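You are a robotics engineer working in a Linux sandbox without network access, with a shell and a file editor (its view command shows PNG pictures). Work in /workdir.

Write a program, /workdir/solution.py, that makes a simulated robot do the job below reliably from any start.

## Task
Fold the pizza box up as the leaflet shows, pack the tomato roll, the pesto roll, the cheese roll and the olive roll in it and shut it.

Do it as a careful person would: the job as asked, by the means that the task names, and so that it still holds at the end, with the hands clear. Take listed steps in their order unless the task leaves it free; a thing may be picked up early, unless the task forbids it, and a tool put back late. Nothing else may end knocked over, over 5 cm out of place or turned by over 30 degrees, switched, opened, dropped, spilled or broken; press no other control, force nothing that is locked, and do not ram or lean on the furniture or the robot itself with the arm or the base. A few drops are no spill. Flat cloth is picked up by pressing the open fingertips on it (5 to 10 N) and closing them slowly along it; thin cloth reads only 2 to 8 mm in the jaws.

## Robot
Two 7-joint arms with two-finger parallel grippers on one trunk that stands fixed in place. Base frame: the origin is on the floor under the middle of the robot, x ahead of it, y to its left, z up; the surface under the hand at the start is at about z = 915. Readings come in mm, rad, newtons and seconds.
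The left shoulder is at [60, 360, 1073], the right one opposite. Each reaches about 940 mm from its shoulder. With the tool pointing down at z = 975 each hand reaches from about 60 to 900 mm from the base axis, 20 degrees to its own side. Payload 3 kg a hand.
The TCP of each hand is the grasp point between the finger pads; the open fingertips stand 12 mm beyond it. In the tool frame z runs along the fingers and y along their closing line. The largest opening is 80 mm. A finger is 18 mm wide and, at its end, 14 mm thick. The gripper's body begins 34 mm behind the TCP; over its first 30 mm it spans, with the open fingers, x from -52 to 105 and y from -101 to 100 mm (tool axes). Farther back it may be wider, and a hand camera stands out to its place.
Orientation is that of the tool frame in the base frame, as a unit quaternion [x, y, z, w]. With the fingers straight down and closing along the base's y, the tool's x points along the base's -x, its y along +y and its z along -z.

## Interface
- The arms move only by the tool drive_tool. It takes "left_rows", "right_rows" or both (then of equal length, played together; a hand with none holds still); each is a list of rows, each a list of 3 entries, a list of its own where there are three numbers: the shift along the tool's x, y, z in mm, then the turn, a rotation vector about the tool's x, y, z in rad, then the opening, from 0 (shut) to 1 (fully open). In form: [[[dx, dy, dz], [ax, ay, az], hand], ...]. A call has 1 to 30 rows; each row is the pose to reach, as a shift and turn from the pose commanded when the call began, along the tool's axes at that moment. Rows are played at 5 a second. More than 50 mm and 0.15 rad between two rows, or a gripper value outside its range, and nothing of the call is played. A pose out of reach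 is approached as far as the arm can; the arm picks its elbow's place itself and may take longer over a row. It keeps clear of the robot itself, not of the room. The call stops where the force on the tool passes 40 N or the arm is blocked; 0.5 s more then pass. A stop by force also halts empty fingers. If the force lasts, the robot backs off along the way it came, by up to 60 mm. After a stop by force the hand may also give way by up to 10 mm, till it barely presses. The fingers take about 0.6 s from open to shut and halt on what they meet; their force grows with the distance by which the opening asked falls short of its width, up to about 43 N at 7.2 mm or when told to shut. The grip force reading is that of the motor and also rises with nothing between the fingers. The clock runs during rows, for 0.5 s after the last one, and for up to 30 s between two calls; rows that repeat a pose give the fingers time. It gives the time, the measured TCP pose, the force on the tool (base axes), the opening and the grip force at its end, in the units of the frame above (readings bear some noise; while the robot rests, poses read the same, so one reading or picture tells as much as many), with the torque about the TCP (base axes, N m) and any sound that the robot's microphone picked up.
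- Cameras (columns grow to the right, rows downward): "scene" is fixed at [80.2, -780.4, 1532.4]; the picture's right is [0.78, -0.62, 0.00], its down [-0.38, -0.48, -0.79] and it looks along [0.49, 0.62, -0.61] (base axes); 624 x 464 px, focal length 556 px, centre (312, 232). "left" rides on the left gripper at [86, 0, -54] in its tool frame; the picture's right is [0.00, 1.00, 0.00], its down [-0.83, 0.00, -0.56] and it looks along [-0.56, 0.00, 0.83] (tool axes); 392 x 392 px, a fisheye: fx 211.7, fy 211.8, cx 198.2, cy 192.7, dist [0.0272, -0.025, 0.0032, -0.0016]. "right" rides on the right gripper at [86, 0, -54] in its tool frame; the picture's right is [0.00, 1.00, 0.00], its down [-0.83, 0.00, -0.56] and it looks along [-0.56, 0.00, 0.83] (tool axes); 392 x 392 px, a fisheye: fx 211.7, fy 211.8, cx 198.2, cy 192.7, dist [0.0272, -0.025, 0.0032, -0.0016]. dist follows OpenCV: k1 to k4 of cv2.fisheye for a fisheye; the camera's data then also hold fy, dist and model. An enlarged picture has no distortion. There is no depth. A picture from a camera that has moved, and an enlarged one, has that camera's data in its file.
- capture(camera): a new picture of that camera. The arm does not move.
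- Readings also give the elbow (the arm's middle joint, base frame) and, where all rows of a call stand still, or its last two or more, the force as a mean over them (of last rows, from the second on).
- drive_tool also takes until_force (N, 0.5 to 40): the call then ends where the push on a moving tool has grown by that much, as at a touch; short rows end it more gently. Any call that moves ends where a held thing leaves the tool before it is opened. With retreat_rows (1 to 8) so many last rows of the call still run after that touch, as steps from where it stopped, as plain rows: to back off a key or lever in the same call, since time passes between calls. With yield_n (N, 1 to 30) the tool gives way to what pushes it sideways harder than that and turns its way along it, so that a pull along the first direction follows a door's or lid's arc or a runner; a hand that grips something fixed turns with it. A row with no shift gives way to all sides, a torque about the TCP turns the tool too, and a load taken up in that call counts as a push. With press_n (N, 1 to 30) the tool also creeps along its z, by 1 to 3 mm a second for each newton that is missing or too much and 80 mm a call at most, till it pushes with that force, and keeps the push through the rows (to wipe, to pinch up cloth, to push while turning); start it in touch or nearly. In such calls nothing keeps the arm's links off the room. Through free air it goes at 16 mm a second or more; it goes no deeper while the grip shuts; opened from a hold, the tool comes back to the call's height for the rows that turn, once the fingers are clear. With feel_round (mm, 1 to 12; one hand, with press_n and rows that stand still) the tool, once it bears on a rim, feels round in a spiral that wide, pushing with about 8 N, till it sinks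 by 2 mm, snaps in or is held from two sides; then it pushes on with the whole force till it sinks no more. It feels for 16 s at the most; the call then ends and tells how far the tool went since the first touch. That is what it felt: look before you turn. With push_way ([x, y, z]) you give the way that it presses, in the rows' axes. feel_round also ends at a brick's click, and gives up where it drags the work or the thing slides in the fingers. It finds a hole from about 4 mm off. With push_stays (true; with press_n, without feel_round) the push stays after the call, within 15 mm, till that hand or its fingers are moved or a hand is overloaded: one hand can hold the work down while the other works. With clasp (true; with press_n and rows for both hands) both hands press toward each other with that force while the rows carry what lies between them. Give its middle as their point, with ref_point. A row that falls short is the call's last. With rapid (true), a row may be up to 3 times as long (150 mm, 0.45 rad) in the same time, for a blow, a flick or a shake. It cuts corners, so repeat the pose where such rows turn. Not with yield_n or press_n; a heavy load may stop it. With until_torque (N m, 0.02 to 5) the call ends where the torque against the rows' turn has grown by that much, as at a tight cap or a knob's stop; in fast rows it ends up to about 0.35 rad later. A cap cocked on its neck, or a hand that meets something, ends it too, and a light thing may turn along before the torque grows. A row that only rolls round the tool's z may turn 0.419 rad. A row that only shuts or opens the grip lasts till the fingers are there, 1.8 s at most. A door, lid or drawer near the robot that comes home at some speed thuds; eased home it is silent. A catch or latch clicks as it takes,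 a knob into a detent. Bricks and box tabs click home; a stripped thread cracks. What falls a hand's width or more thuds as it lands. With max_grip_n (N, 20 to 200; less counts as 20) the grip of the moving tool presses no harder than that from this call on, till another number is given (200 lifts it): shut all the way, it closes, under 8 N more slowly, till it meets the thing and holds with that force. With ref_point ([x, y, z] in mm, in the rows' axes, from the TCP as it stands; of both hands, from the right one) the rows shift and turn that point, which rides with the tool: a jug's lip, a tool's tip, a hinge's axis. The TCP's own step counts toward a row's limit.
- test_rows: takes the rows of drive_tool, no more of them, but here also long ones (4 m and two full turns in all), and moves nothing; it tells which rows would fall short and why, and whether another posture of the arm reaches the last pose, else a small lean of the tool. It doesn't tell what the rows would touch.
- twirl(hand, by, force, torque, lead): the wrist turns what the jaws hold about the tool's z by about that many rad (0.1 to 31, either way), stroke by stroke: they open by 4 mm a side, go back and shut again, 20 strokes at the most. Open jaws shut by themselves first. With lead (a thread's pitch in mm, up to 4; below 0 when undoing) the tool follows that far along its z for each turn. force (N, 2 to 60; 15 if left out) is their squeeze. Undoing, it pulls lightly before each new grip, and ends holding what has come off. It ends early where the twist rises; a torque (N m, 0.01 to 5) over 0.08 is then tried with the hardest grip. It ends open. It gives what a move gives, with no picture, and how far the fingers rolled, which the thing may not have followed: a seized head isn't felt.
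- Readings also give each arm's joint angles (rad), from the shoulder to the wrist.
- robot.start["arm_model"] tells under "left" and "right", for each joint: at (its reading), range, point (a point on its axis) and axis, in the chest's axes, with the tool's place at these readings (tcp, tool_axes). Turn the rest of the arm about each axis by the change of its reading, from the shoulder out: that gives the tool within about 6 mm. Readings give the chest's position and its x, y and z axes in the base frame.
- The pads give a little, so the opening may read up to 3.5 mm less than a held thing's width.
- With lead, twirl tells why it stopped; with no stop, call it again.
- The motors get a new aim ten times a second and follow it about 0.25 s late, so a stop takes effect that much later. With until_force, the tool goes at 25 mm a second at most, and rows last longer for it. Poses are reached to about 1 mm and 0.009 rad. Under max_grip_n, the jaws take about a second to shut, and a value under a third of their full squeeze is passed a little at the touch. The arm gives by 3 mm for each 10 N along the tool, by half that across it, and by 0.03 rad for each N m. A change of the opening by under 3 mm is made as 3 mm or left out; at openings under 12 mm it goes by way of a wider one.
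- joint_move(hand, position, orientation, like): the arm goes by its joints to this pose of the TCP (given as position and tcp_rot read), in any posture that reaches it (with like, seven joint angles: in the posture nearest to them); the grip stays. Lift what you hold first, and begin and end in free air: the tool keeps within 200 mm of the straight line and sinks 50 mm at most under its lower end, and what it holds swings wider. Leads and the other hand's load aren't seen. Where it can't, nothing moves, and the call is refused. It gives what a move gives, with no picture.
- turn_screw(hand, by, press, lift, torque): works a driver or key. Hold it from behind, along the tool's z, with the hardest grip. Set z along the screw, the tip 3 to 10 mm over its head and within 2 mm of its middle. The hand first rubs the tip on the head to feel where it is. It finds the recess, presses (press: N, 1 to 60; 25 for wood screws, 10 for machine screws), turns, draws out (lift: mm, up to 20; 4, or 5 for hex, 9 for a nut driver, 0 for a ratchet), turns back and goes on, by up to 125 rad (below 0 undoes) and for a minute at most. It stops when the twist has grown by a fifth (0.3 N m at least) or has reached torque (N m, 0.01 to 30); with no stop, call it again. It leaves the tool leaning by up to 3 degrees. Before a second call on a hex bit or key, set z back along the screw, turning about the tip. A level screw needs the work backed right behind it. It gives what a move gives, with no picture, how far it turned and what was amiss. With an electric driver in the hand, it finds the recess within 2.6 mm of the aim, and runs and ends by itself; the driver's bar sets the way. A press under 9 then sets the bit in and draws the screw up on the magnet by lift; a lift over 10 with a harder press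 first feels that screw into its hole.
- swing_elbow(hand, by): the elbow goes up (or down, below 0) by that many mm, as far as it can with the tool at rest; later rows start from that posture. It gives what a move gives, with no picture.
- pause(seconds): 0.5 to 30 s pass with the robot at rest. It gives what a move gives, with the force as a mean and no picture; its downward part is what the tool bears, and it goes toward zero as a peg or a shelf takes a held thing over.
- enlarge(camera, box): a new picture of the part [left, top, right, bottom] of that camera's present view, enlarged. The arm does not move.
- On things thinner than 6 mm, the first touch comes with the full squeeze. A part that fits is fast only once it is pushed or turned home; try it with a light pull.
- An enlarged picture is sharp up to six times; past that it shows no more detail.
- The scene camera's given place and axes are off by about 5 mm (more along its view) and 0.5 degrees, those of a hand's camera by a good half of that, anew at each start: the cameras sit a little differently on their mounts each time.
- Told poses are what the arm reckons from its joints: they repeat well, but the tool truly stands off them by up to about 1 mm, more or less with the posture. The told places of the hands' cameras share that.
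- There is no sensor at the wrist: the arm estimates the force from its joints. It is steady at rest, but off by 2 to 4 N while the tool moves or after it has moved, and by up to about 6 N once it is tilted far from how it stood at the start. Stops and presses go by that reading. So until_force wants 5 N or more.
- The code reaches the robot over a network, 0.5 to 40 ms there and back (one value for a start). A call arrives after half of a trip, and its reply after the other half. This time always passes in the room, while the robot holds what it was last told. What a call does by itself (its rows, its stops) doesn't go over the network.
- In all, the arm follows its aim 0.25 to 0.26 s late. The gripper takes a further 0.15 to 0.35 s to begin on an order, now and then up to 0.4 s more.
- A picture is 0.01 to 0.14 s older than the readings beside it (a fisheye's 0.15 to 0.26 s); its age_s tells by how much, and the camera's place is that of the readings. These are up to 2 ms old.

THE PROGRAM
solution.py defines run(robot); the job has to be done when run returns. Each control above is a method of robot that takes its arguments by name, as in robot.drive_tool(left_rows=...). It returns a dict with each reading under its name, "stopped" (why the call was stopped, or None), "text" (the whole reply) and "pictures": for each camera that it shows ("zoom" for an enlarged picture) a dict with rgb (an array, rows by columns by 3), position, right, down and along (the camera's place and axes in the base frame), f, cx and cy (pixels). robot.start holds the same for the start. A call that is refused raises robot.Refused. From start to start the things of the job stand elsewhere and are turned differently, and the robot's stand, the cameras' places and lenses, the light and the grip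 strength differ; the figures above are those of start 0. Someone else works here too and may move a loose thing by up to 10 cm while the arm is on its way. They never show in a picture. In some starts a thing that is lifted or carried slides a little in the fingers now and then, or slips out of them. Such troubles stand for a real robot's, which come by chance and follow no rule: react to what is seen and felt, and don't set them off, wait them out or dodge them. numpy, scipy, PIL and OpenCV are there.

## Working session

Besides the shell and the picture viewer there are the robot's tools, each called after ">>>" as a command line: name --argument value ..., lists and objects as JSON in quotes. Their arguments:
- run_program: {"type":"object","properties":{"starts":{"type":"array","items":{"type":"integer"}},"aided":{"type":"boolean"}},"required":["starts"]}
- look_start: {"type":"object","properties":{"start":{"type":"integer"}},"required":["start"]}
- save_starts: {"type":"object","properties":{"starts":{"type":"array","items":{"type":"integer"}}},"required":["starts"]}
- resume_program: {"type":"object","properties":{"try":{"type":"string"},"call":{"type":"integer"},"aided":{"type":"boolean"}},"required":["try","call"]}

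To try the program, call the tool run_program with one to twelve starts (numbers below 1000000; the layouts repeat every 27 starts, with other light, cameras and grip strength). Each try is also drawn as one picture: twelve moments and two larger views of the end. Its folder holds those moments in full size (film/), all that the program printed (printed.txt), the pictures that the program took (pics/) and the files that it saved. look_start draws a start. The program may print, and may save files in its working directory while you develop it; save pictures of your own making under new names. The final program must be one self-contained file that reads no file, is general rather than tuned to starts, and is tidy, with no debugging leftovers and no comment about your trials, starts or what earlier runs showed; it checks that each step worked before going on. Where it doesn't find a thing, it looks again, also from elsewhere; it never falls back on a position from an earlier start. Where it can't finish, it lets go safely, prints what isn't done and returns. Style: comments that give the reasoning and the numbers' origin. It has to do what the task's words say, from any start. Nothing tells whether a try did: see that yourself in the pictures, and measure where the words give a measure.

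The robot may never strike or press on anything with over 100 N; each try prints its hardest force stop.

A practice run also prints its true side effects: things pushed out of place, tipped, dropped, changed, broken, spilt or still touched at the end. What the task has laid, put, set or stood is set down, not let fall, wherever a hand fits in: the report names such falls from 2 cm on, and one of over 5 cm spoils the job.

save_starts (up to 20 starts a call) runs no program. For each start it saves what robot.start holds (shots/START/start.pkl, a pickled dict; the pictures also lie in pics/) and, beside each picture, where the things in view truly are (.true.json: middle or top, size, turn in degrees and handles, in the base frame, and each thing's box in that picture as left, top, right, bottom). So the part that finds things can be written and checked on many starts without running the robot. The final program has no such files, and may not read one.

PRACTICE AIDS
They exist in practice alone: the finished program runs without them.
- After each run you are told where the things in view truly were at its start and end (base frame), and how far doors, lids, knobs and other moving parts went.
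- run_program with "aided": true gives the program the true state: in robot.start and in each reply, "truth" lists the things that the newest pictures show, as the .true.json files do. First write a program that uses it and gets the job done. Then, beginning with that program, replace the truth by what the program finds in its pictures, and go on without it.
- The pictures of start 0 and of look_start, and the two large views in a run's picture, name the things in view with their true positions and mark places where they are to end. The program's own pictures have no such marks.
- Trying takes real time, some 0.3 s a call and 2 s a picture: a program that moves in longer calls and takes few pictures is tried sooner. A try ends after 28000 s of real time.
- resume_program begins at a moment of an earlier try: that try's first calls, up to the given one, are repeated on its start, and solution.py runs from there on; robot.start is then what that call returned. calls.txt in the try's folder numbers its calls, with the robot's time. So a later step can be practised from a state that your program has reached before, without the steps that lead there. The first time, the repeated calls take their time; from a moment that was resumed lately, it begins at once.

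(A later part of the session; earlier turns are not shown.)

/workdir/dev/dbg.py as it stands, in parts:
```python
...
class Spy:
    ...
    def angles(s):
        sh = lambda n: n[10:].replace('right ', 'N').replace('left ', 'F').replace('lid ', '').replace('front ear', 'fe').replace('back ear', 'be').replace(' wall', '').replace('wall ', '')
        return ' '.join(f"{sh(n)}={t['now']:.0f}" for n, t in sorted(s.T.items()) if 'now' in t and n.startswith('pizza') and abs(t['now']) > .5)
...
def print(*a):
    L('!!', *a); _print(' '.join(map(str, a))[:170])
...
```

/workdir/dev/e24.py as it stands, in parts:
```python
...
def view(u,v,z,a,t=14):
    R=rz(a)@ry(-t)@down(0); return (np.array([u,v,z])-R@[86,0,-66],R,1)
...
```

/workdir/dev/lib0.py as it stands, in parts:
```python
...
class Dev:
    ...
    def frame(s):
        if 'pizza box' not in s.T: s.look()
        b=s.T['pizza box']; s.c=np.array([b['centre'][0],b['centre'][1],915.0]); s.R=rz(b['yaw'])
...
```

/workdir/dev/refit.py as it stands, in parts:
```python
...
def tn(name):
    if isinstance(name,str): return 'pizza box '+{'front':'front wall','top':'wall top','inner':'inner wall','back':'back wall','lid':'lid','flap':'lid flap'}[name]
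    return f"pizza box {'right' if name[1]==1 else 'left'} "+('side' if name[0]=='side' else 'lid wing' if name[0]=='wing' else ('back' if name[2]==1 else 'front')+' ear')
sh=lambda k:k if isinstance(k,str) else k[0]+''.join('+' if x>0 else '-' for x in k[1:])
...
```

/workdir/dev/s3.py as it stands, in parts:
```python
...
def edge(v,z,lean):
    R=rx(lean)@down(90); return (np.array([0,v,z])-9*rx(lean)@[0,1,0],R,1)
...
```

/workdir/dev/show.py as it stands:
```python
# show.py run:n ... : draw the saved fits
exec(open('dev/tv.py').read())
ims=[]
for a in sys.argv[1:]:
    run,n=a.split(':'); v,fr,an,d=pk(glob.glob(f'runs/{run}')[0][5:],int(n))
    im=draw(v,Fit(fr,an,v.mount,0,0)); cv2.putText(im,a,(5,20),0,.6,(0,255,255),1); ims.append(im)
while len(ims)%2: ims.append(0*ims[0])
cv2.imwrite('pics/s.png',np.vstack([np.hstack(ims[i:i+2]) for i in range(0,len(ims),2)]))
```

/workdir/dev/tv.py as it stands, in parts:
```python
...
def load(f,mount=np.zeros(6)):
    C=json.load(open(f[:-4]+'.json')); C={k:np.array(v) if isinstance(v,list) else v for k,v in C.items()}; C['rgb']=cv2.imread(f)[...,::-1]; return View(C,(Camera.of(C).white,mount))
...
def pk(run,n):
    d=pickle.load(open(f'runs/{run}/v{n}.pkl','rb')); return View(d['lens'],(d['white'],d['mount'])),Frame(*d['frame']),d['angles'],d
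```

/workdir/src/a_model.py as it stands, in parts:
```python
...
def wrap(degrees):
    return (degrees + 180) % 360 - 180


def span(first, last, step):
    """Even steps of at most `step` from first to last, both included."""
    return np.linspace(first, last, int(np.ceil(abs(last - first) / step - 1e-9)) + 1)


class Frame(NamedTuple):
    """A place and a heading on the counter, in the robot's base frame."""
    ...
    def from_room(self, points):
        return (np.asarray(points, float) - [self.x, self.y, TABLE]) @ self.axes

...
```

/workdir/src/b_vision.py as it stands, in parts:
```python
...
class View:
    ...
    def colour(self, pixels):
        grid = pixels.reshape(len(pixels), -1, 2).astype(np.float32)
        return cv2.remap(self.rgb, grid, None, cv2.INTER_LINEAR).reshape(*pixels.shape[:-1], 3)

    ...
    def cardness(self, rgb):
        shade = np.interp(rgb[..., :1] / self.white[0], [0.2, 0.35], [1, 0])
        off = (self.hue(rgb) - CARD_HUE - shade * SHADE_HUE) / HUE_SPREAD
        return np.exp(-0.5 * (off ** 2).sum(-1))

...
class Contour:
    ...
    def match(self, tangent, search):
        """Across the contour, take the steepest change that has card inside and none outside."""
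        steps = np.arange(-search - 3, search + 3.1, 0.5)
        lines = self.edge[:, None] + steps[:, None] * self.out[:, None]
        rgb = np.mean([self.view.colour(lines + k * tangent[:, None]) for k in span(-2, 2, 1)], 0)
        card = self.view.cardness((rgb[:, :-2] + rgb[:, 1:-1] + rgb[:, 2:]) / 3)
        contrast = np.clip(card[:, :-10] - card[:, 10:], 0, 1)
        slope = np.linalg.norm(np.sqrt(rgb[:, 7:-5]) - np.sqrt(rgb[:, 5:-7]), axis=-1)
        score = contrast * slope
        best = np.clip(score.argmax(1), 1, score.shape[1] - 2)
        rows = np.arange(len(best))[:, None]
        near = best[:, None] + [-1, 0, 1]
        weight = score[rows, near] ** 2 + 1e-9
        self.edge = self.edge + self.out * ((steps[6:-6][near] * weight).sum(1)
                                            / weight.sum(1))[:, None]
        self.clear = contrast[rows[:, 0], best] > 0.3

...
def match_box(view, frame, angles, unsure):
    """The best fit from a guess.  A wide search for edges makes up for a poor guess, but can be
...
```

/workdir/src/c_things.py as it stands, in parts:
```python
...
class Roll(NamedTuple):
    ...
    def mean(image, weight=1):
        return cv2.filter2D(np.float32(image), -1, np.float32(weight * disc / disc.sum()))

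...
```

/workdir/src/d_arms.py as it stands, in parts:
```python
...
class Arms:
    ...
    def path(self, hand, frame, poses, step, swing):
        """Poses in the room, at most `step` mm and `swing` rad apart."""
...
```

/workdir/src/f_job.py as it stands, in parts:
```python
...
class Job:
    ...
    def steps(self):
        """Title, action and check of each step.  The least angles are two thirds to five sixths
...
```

```bash
cd /workdir && grep -B3 -A3 'wing+:0/' runs/074_start9/log.txt | cut -c1-200; python3 dev/show.py 080_start35:235 080_start35:101 080_start28:247 080_start27:77
```

```text
    m201 fold_on_lid:1306 t418 R [ 49.7 239.8  17.6] e [ -0.4  -0.2 -14.3] F [-0.8 -0.7 -1.8] w 46.6 g 0.8  
    m202 fold_on_lid:1308 t419 R [ 53.9 219.6  69.4] e [ -0.3   0.3 -15.3] F [-2.1 -1.9 -0.7] w 70.7 g 0.0  
    m203 look:865 t423 R [-11.3 210.4 179.4] e [ -0.5  -0.2 -14.6] F [ 1.4 -2.3 -1.9] w 79.9 g 0.2  
  #204 fit ok [ 632.6 -246.1  180.2] share 0.71 doubt 0.7 back:-0/ wing+:0/ true-est u 0.6 v -1.1 yaw -0.2 tilt 1 | front=90 inner=92 Ffe=90 Fwing=91 Fside=89 lid=-1 Nbe=87 Nfe=90 Nside=89 top=89
!! fold in the near wing: the look shows it undone
  at [ 632.6 -246.1  180.2] depth 97.0
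    m205 fold_on_lid:1292 t429 L [ 31.6 -93.   20. ] e [ 0.6 -1.  -0.5] F [ 2.  -0.9  1.1] w 9.2 g 41.2 R [ 86.2 217.1  83.5] e [-0.3 -0.1  0.3] F [ 0.1 -1.3 -0.1] w 79.9 g 0.0  
```

View /workdir/pics/s.png

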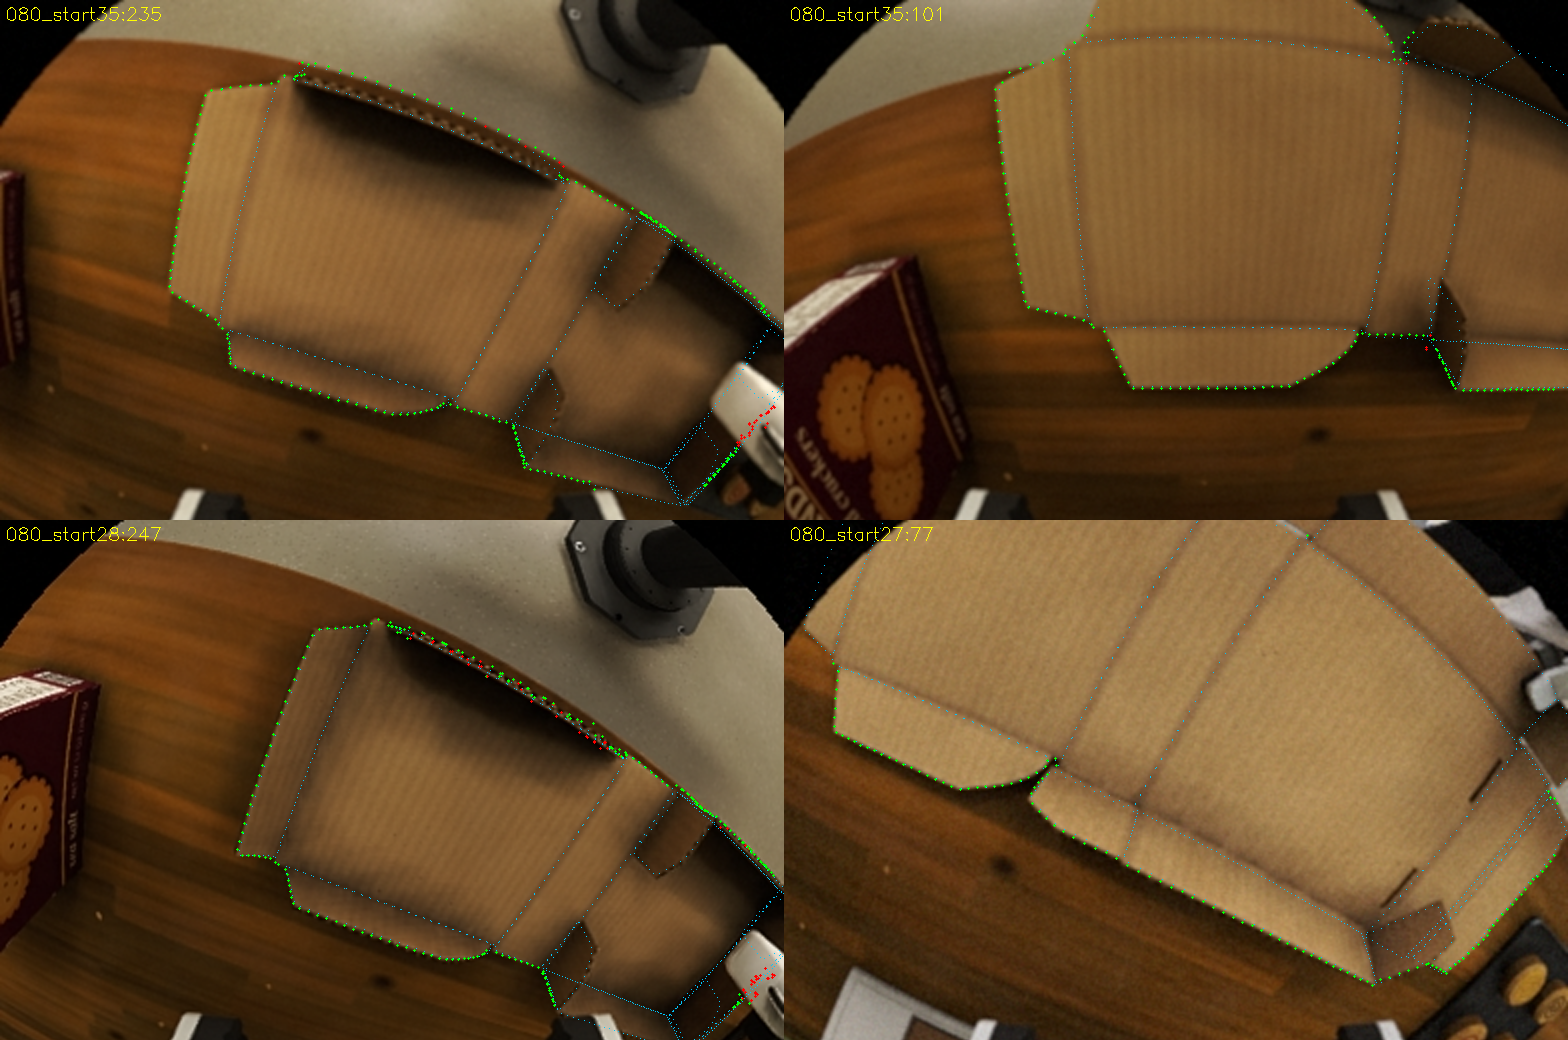

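```bash
cd /workdir && cat dev/refit3.py; cat dev/tv.py; nproc; ls runs/0[78]*/v*.pkl | wc -l
```

```text
exec(open('dev/tv.py').read()+open('src/d_arms.py').read()+open('src/e_poses.py').read()+open('src/f_job.py').read())
import re,os
from multiprocessing import Pool
exec(open('dev/refit.py').read().split('import re,os\n')[1].split('E_=[]')[0])
def one(a):
    run,n=a; v,fr,an,d=pk(run,n); T=d['T']; un={k:x for k,x in d['other'].items() if k[0]!='ear'}
    if not un: return
    f=match_box(v,Frame(*d['before'][0]),dict(d['before'][1]),un); tr={k:T.get(tn(k),{}).get('now',d['before'][1][k]) for k in un}
    b=T.get('pizza box'); e=np.r_[f.frame.from_room([*b['centre'][:2],915])[:2],wrap(b['yaw']-f.frame.yaw)] if b else np.zeros(3)
    if max(abs(f.angles[k]-tr[k]) for k in un if k not in('top','inner'))>7 or (np.abs(e)>[4,5,1.5]).any(): return f"{run} {n} {f.share:.2f} {e.round(1)} "+' '.join(f"{sh(k)}:{f.angles[k]:.0f}/{tr[k]:.0f}" for k in un)
    return ''
jobs=[(r[5:],int(os.path.basename(f)[1:-4])) for p in sys.argv[1:] for r in sorted(glob.glob('runs/'+p)) for f in sorted(glob.glob(r+'/v*.pkl'))]
R=Pool(2).map(one,jobs); print('\n'.join(r for r in R if r)); print(sum(r is not None for r in R))
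import sys,glob,json,time,pickle
exec(open('src/a_model.py').read()+open('src/b_vision.py').read()+open('src/c_things.py').read())
np.set_printoptions(precision=2,suppress=True,linewidth=200)
def load(f,mount=np.zeros(6)):
    C=json.load(open(f[:-4]+'.json')); C={k:np.array(v) if isinstance(v,list) else v for k,v in C.items()}; C['rgb']=cv2.imread(f)[...,::-1]; return View(C,(Camera.of(C).white,mount))
def draw(v,fit,k=2):
    im=cv2.resize(v.rgb[...,::-1].astype('u1'),None,fx=k,fy=k,interpolation=cv2.INTER_CUBIC); v=View(v.lens,(v.white,fit.mount)); c=Contour(v,fit.frame,fit.angles,3); P,_,N=rim_points(fit.angles)
    for p in v.project(fit.frame.to_room(P)): cv2.circle(im,tuple(((p+.5)*k-.5).round().astype(int).tolist()),0,(255,200,0),-1)
    for p,ok in zip(c.edge,c.clear): cv2.circle(im,tuple(((p+.5)*k-.5).round().astype(int).tolist()),1,(0,255,0) if ok else (0,0,255),-1)
    return im[:260*k]
def truth(n):
    return [t for c in('scene','left','right') for t in json.load(open(f'shots/{n}/pics/000_{c}.true.json'))['things'] if t['name']=='pizza box'][0]
def pk(run,n):
    d=pickle.load(open(f'runs/{run}/v{n}.pkl','rb')); return View(d['lens'],(d['white'],d['mount'])),Frame(*d['frame']),d['angles'],d
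2
896
```

```bash
cd /workdir && cat > dev/refit4.py <<'E'
# refit4.py TAG GLOB... : refit all saved views with the present src; results to /tmp/TAG.pkl
import sys,os
SRC=os.environ.get('SRC','src')
exec(open('dev/tv.py').read().replace("'src/",f"'{SRC}/"))
from multiprocessing import Pool
exec(open('dev/refit.py').read().split('import re,os\n')[1].split('E_=[]')[0])
def one(a):
    run,n=a; v,fr,an,d=pk(run,n); T=d['T']; un={k:x for k,x in d['other'].items() if k[0]!='ear'}
    if not v.mount.any() or 'before' not in d: return
    f=match_box(v,Frame(*d['before'][0]),dict(d['before'][1]),un); tr={k:T.get(tn(k),{}).get('now',np.nan) for k in un}
    b=T.get('pizza box'); e=np.r_[f.frame.from_room([*b['centre'][:2],915])[:2],wrap(b['yaw']-f.frame.yaw)] if b else np.zeros(3)
    return dict(id=f'{run}:{n}',share=f.share,doubt=f.doubt,e=e,ang={sh(k):(f.angles[k],tr[k],d['before'][1][k]) for k in un})
jobs=[(r[5:],int(os.path.basename(f)[1:-4])) for p in sys.argv[2:] for r in sorted(glob.glob('runs/'+p)) for f in sorted(glob.glob(r+'/v*.pkl'))]
R=[r for r in Pool(2).map(one,jobs) if r]; pickle.dump(R,open(f'/tmp/{sys.argv[1]}.pkl','wb'))
E
cat > dev/refit4s.py <<'E'
import pickle,sys,numpy as np,collections
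np.set_printoptions(precision=2,suppress=True,linewidth=200)
for t in sys.argv[1:]:
    R=pickle.load(open(f'/tmp/{t}.pkl','rb')); S=np.array([r['share'] for r in R]); E=np.abs([r['e'] for r in R]); ok=S>=.45
    print(t,len(R),'share pct0,1,5,50',np.percentile(S,[0,1,5,50]),'err50',np.median(E[ok],0),'err95',np.percentile(E[ok],95,axis=0),'max',E[ok].max(0),'doubt',max(r['doubt'] for r in R))
    print('  low',[(r['id'],round(r['share'],2)) for r in R if r['share']<.52])
    print('  off',[(r['id'],k,round(a[0]),round(a[1] if a[1]==a[1] else a[2])) for r in R for k,a in r['ang'].items() if k not in('top','inner') and abs(a[0]-(a[1] if a[1]==a[1] else a[2]))>7.5])
E
mkdir -p /tmp/vA && cp src/*.py /tmp/vA/ && python3 - <<'E'
s=open('/tmp/vA/b_vision.py').read()
old=s[s.index("        steps = np.arange(-search - 3"):s.index("        score = contrast * slope")]
new='''        steps = np.arange(-search - 5, search + 3.1, 0.5)
        lines = self.edge[:, None] + steps[:, None] * self.out[:, None]
        rgb = np.mean([self.view.colour(lines + k * tangent[:, None]) for k in span(-2, 2, 1)], 0)
        card = self.view.cardness((rgb[:, :-2] + rgb[:, 1:-1] + rgb[:, 2:]) / 3)
        inside = np.minimum(card[:, 4:-10], 3 * card[:, :-14])
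        contrast = np.clip(inside - card[:, 14:], 0, 1)
        slope = np.linalg.norm(np.sqrt(rgb[:, 11:-5]) - np.sqrt(rgb[:, 9:-7]), axis=-1)
'''
s=s.replace(old,new).replace("steps[6:-6][near]","steps[10:-6][near]")
open('/tmp/vA/b_vision.py','w').write(s)
E
export OMP_NUM_THREADS=1; time python3 dev/refit4.py base '074*' '077*' '080*' ; time SRC=/tmp/vA python3 dev/refit4.py A '074*' '077*' '080*'; python3 dev/refit4s.py base A
```

```text
base 570 share pct0,1,5,50 [0.15 0.6  0.65 0.82] err50 [1.02 0.95 0.37] err95 [3.66 2.6  1.  ] max [8.05 4.22 1.39] doubt 1.8654977524841534
  low [('080_start28:38', np.float64(0.15))]
  off [('080_start28:421', 'lid', 83, 93), ('080_start35:235', 'wing+', 80, 90)]
A 570 share pct0,1,5,50 [0.15 0.56 0.64 0.81] err50 [1.03 0.94 0.39] err95 [3.55 2.57 0.95] max [8.05 4.23 1.34] doubt 1.8654977524841534
  low [('077_start12:164', np.float64(0.5)), ('080_start28:148', np.float64(0.51)), ('080_start28:38', np.float64(0.15))]
  off [('080_start28:421', 'lid', 83, 93), ('080_start35:235', 'wing+', 80, 90)]
real	2m7.819s
user	3m43.027s
sys	0m1.836s

real	2m9.517s
user	3m52.839s
sys	0m1.638s
```

```bash
cd /workdir; ls; cp -r src bak/src_081; wc -l src/*.py
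```

```text
bak
dev
geo.py
pics
runs
shots
solution.py
src
start0
  152 src/a_model.py
  247 src/b_vision.py
   60 src/c_things.py
  157 src/d_arms.py
  220 src/e_poses.py
  858 src/f_job.py
 1694 total
```

```bash
cd /workdir; sed -n 1,330p src/f_job.py
```

```text
# ------------------------------------------------------------------------------- the job

NEAR_SIDE, FAR_SIDE = ("side", NEAR), ("side", FAR)
OTHER = {"left": "right", "right": "left"}
TRIES = 4    # of each step
# Wall cabinets hang from 530 mm up, with handles 245 mm behind the counter's edge.  The wrist ends
# 300 mm above the fingertips, so these stay under HEADROOM unless they are within FORECOURT.
HEADROOM, FORECOURT = 215, 165
# Viewpoints: the hand, its camera's u and v, its height and its heading.  Each shows the panel
# in work against the counter and keeps clear of the hand that holds the box.
OVER_BLANK = ("right", 70, 120, 270, 0)
OVER_FAR_SIDE = ("right", 0, 110, 225, 30)
OVER_NEAR_SIDE = ("right", 80, 170, 225, 0)
OVER_FRONT = ("left", 50, -170, 230, -30)
OVER_BACK = ("right", 60, 200, 250, 30)
OVER_LID = ("right", 70, 240, 260, 20)
OVER_FLAP = ("right", 70, 295, 260, 25)
OVER_RAISED_LID = ("right", 120, 180, 340, 0)
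OVER_INSIDE = ("right", 60, 20, 260, 0)


class Job:
    def __init__(self, robot):
        self.robot, self.arms = robot, Arms(robot)
        self.troubles = (Trouble, robot.Refused)
        self.cameras = {hand: Camera.of(robot.start["pictures"][hand]) for hand in SHOULDERS}
        # The box's frame.  Till it is seen, this only centres the search.
        self.box = Frame(*self.arms.aim["right"].tip[:2], 180).moved(-80, 0)
        self.angles = {}       # its creases, as far as they are known
        self.unsure = {}       # those that the next look has to measure
        self.counter = None    # a frame on the counter's edge
        self.room = {}         # v in that frame where the free counter ends, at FRONT and BACK
        self.holder = None     # the hand that holds the box
        self.level = None      # while it tips the box, its pose from before
        self.packed = []       # the spots of the rolls that lie well in the box
        self.astray = []       # and of those that lie elsewhere in it

    def move(self, **orders):
        return self.arms.move(self.box, **orders)

    def at(self, hand):
        return self.arms.pose(hand, self.box)

    # -- looking

    def depth(self, u, v):
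        """How far a spot lies behind the counter's edge."""
        return -self.counter.from_room(self.box.to_room([u, v, 0]))[0]

    def within_room(self, hand, pose):
        """That pose, or the nearest one that the arm reaches and the cabinets allow."""
        if pose.tip[2] > HEADROOM and self.counter:
            pose = pose.shifted(max(0, self.depth(*pose.tip[:2]) - FORECOURT))
        elif pose.tip[2] > HEADROOM:
            pose = pose.shifted(z=HEADROOM - pose.tip[2])
        while stretch(hand, self.box, pose) > STRETCH[1] - 5:
            pose = pose.shifted(*10 * unit(self.box.from_room(SHOULDERS[hand]) - pose.tip)[:2])
        return pose

    def overlook(self, hand, u, v, height=270, heading=0):
        """A pose with the camera over (u, v), from where it sees 18 degrees back and 48 ahead."""
        tip = np.array([u, v, height]) - down(heading) @ CAMERA
        return self.within_room(hand, Pose(tip, down(heading), OPEN))

    def rest(self, hand):
        """Out of the other hand's way.  From any heading that the hand has had, the short way
        round to this one stays within the wrist's range."""
        v, heading = (400, 30) if hand == "right" else (-500, -30)
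        out = [70, v] - self.box.from_room(SHOULDERS[hand])[:2]
        spot = [70, v] - unit(out) * max(0, np.linalg.norm(out) - UPRIGHT)
        pose = self.within_room(hand, Pose(np.r_[spot, 264], down(heading), OPEN))
        self.move(**{hand: [pose]}, may_stop=SHORT)
        if self.arms.is_wound(hand):
            with suppress(self.robot.Refused):
                self.arms.unwind(hand)

    def look(self, hand, pose):
        """A picture from there, once the arm has settled: pictures are a quarter second old."""
        self.move(**{hand: [pose]}, hold=2, may_stop=SHORT)
        self.arms.settle(hand)
        return View(self.robot.capture(camera=hand)["pictures"][hand], self.cameras[hand])

    def expect(self, name, angle, otherwise=None):
        """A crease is about to be worked; the next look tells what has come of it."""
        self.unsure[name] = otherwise or self.angles.get(name, 0)
        self.angles[name] = angle

    def fit(self, view, anywhere=False):
        """Take the box's place and its unsure creases from a view, if it shows them well."""
        ears = [name for name in self.unsure if name[0] == "ear"]
        others = {name: angle for name, angle in self.unsure.items() if name not in ears}
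        fit = match_box(view, self.box, self.angles, others)
        if anywhere or fit.share < 0.75:    # it may have been moved
            reach, yaws = (320, span(-176, 180, 4)) if anywhere else (120, span(-32, 32, 4))
            guess = search_box(view, self.box, self.angles, reach, yaws)
            fit = max(fit, match_box(view, guess, self.angles, others), key=lambda f: f.share)
        # A holding hand and the box's own shade hide up to half of the contour.
        if fit.share < 0.45 or fit.doubt > (2.5 if view.mount.any() else 8):
            return False
        self.box, self.angles, self.unsure = fit.frame, fit.angles, {}
        self.angles.update({ear: gauge_ear(view, self.box, self.angles, ear) for ear in ears})
        return True

    def locate(self, hand, u, v, height, heading):
        """Find the box from that viewpoint, or else from higher up or farther out."""
        for du, dz, anywhere in (0, 0, False), (-30, 40, False), (60, 60, True):
            view = self.look(hand, self.overlook(hand, u + du, v, height + dz, heading))
            if self.fit(view, anywhere):
                return view
        raise Trouble("the box doesn't show in the shape and place that it should have")

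    def stands(self, name, least, viewpoint):
        """Whether a look shows that crease at this angle or more."""
        self.locate(*viewpoint)
        return self.angles.get(name, 0) >= least

    def calibrate(self, hand, viewpoints):
        """The camera sits some 3 mm off its told place, which is more than the folds allow.
        Views of the flat blank with the hand turned between them tell the two apart."""
        views = [self.locate(hand, *viewpoint) for viewpoint in viewpoints]
        fit = fit_box(views, self.box, {}, calibrate=True)
        if fit.share < 0.8 or fit.doubt > 1.5 or np.any(np.abs(fit.mount) > 5 * MOUNT_ERROR):
            raise Trouble(f"the {hand} camera's views of the blank don't agree")
        self.cameras[hand].mount[:], self.box = fit.mount, fit.frame
        return views

    def survey(self):
        """Find the blank and the counter's edge."""
        def views():
            for hand in "right", "left":
                yield View(self.robot.start["pictures"][hand], self.cameras[hand])
            for u, v in (120, 0), (120, 200), (0, 100), (120, -150):
                yield self.look("right", self.overlook("right", u, v, 280))

        self.move(right=[self.within_room("right", self.at("right"))])
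        if not any(self.fit(view, anywhere=True) for view in views()):
            raise Trouble("no flat pizza box is to be seen")
        if abs(wrap(self.box.yaw - 180)) > 60:
            raise Trouble("the blank doesn't lie with its lid to the right")
        self.calibrate("right", [(70, 30, 280, -10), (0, 170, 280, 80), (90, 130, 280, 0)])
        for u in 130, 220, 310, 60:
            self.counter = find_counter(self.look("right", self.overlook("right", u, 60)), self.box)
            if self.counter:
                return
        raise Trouble("the counter's edge isn't to be seen")

    def measure_room(self):
        """How far the counter is free beyond the blank's two ends."""
        views = {BACK: self.look("right", self.overlook("right", 30, 350)),
                 FRONT: self.calibrate("left", [(70, -90, 250, 15), (20, -170, 250, -70)])[0]}
        for way, end in (BACK, 365), (FRONT, -207):
            start = self.counter.from_room(self.box.to_room([0, end, 0]))[1]
            self.room[way] = free_run(views[way], self.counter, start, way)

    # -- bringing the blank to the counter's edge

    def drag_blank(self, u, v):
        """Press on the base and draw it along by (u, v) in the counter's axes.  The fingers
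        creep by a third, so a stroke is 100 mm at most, and up to 25 mm are added to it."""
        way = self.box.axes.T @ self.counter.axes @ [u, v, 0] * min(1, 100 / np.hypot(u, v))
        goal = self.box.moved(*way[:2])
        way *= 1 + min(0.4, 25 / np.linalg.norm(way))
        press = Pose(np.array([0, 20, 4]) - 0.2 * way, down(), OPEN)
        self.move(right=[press.shifted(z=50), press.shifted(z=7)], step=30)
        self.move(right=[press], step=3)
        self.move(right=[press], hold=4, press_n=10, push_stays=True)
        self.move(right=[press.shifted(*way)], step=10, press_n=10)
        self.move(right=[press.shifted(*way).shifted(z=50)])
        self.box = goal

    def square_blank(self, skew):
        """A pressed blank won't turn, so two fingertips push back the end that is nearer the
        robot.  It then turns about a point on the other side of its centre of weight, at
        158 mm (its radius of gyration) squared over the push's arm."""
        edge, v, gap = (WING + FLAP, 240, 56) if skew < 0 else (134, -78, 66)
        pivot = np.array([0, BALANCE - 158 ** 2 / (v - BALANCE), 0])
        push = Pose([edge + HALF, v, MID], down(), gap)
        self.move(right=[push.shifted(10, z=60), push.shifted(10, z=10)], step=30)
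        self.move(right=[push.shifted(10)], step=3)
        self.move(right=[push.turned(Z, -a, pivot) for a in span(0, skew, 2)], step=5,
                  until_force=12, may_stop=TOUCHED)    # a fingertip may catch on the counter
        end = self.at("right")
        self.move(right=[end.shifted(5, z=3), end.shifted(5, z=60)], step=30)
        self.box = self.box.moved(0, pivot[1], -skew).moved(0, -pivot[1])

    def overhang(self):
        """How far the near crease stands out over the drop, where the left hand is to grip."""
        return -self.depth(SIDE, -65)

    def bring_to_edge(self):
        """A flat card can't be pinched off the counter, so its near side has to overhang: with
        the crease 10 mm out.  A skew blank stays farther in till it is turned."""
        along = self.counter.from_room(self.box.to_room([0, BALANCE, 0]))[1]
        for _ in range(12):
            view = self.locate(*OVER_BLANK)
            if self.counter.from_room(view.place()[0])[0] < 5:    # else the counter's front shows
                self.counter = find_counter(view, self.box) or self.counter
            skew = wrap(self.box.yaw - self.counter.yaw)
            square = abs(skew) < 3.5
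            u, v, _ = self.counter.from_room(self.box.to_room([0, BALANCE, 0]))
            u, v = 10 - (self.overhang() if square else u + SIDE + 1.2 * abs(skew)), along - v
            if np.hypot(u, v / 2) > (6 if square else 45):
                self.drag_blank(u, v)
            elif not square:
                self.square_blank(skew)
            else:
                return
        raise Trouble("the blank hasn't come to the counter's edge")

    # -- holding the box and moving it about

    def grasp(self, hand, pose, layers):
        """Shut the fingers and check that so many layers of card are between them.  Jaws that
        stick on the way are opened a little and shut once more."""
        for _ in range(2):
            self.move(**{hand: [pose.opened(0)]}, hold=3, may_stop=GAVE_WAY)
            width = self.arms.width(hand)
            if -2 < width - 2 * MID * layers < 2.5:
                return
            self.move(**{hand: [pose.opened(max(12, width + 10))]}, hold=1)
        raise Trouble(f"the {hand} hand has shut to {width} mm on {layers} layers of card")

    def let_go(self):
        """A side that is held upright springs out by 20 degrees and would take the box along
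        unless the hand opens wide."""
        hand, self.holder, self.level = self.holder, None, None
        if hand:
            springs = self.angles.get(NEAR_SIDE, 0) > 40 and self.angles.get("front", 0) < 75
            grip = self.at(hand).opened(56 if springs else 34)
            self.move(**{hand: [grip]}, hold=3)
            self.move(**{hand: [grip.shifted(*-60 * grip.axes[:, 2])]})
            if springs:
                self.expect(NEAR_SIDE, 56)

    def take_overhang(self, press):
        """The left hand takes the overhanging near side by its faces.  The right one presses
        the blank down at `press`, so that the closing fingers can't shove it, and stays there."""
        self.rest("left")
        self.bring_to_edge()
        # The farther right the box lies, the more the hand has to slant to keep off the other arm.
        slant = np.clip((-20 - self.box.y) / 14, 6, 24)

        def grip(back=0):
            pose = side_grip("left", self.angles.get(NEAR_SIDE, 0), -65, slant, 28)
            return pose.shifted(*-back * pose.axes[:, 2])

        for pose in Pose([180, -200, 200], side_grip("left", 45, 0, slant, 0).axes, 28), grip(56):
            self.move(left=[pose])
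            self.arms.raise_elbow("left")
        self.locate(*OVER_BLANK)
        if abs(self.overhang() - 10) > 9:
            raise Trouble("the blank has been moved")
        self.move(right=[Pose([-40, 110, 150], down(90), 0), press.shifted(z=50),
                         press.shifted(z=9)])
        self.move(right=[press], step=4)
        self.move(right=[press], hold=3, press_n=20, push_stays=True)
        self.move(left=[grip(56), grip()], step=15)
        self.grasp("left", grip(), 1)
        self.holder = "left"

    def stop_pressing(self):
        self.move(right=[self.at("right").shifted(z=55), Pose([-40, 110, 170], down(90), OPEN)])

    def hold_overhang(self):
        if not self.holder:
            self.take_overhang(Pose([-40, 200, 6], down(180), 0))
            self.stop_pressing()

    def hold_near_side(self, hand, v, slant):
        """The shutting fingers stand the folded side up at 80 degrees."""
        if self.holder == hand and abs(self.at(hand).tip[1] - v) < 20:
            return
        changing = self.holder == hand
        self.let_go()
        if not changing:
            self.locate(*(OVER_FRONT if hand == "right" else OVER_NEAR_SIDE))
        grip = side_grip(hand, 80, v, slant, 66)
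        low = grip.shifted(z=-5)
        self.move(**{hand: [grip.shifted(*-60 * grip.axes[:, 2])]})
        self.move(**{hand: [low]}, step=20)
        self.move(**{hand: [low.opened(gap) for gap in span(56, 14, 6)]}, may_stop=GAVE_WAY)
        self.grasp(hand, low, 1)
        self.move(**{hand: [grip.opened(0).shifted(z=3)]})    # the rising side has lifted the pads
        self.holder, self.angles[NEAR_SIDE] = hand, 80
        self.unsure.pop(NEAR_SIDE, None)

    def hold_front_wall(self):
        if self.holder != "left":
            self.let_go()
            self.move(left=[front_grip(32, 75)], hold=2)
            self.move(left=[front_grip(32)], step=20)
            self.grasp("left", front_grip(0), 3)
            self.holder = "left"

    def tipped(self, *angles):
        """The holding hand's poses with the box tipped onto its front, which lifts the lid."""
        self.level = self.level or self.at(self.holder)
        return [self.level.turned(X, a, FRONT_CREASE - MID * (Y + Z)) for a in angles]

    def slide(self, front, back, viewpoint, left=(), right=(), depths=(60, 270)):
        """The holding hand slides the box to where it is square to the counter's edge, has `front`
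        and `back` mm free either side of its middle and the hands reach these poses.  Of such
        places it takes the nearest one that has the near wall just on the counter."""
        def cost(place):
            u, v, _ = self.counter.from_room(place.to_room([0, 0, 0]))
            strains = strain("left", place, left) + strain("right", place, right)
            return abs(u + 90) + 0.7 * abs(v - here) + 20 * strains

        here = self.counter.from_room(self.box.to_room([0, 0, 0]))[1]
        first = self.room[FRONT] + front
        place = min((self.counter.moved(-depth, along) for depth in span(*depths, 10)
                     for along in span(first, max(first, self.room[BACK] - back), 8)), key=cost)
        if np.hypot(place.x - self.box.x, place.y - self.box.y) > 9:
            self.arms.move(place, **{self.holder: [self.at(self.holder)]}, step=20, swing=0.05)
            self.box = place
            self.locate(*viewpoint)

    # -- the sides and their ears

    def start_far_side(self):
        """Lift the base to 50 degrees against the pressed far side.  Under its own weight that
        then keeps about 10: enough for a fingertip to take its edge along."""
        if self.holder:
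            self.back_off()
        self.take_overhang(Pose([-100, 95, 6], turn(X, -18) @ down(180), 0))
        grip = self.level = self.at("left")
        self.expect(FAR_SIDE, 15)
        self.move(left=[lifted(grip, a, a) for a in span(5, 50, 5)], step=20, hold=10)
        self.move(left=[lifted(grip, a, max(a, 12)) for a in span(40, 0, 10)], step=30, hold=3)
        self.angles.update({NEAR_SIDE: 12, ("wing", FAR): 10})
```

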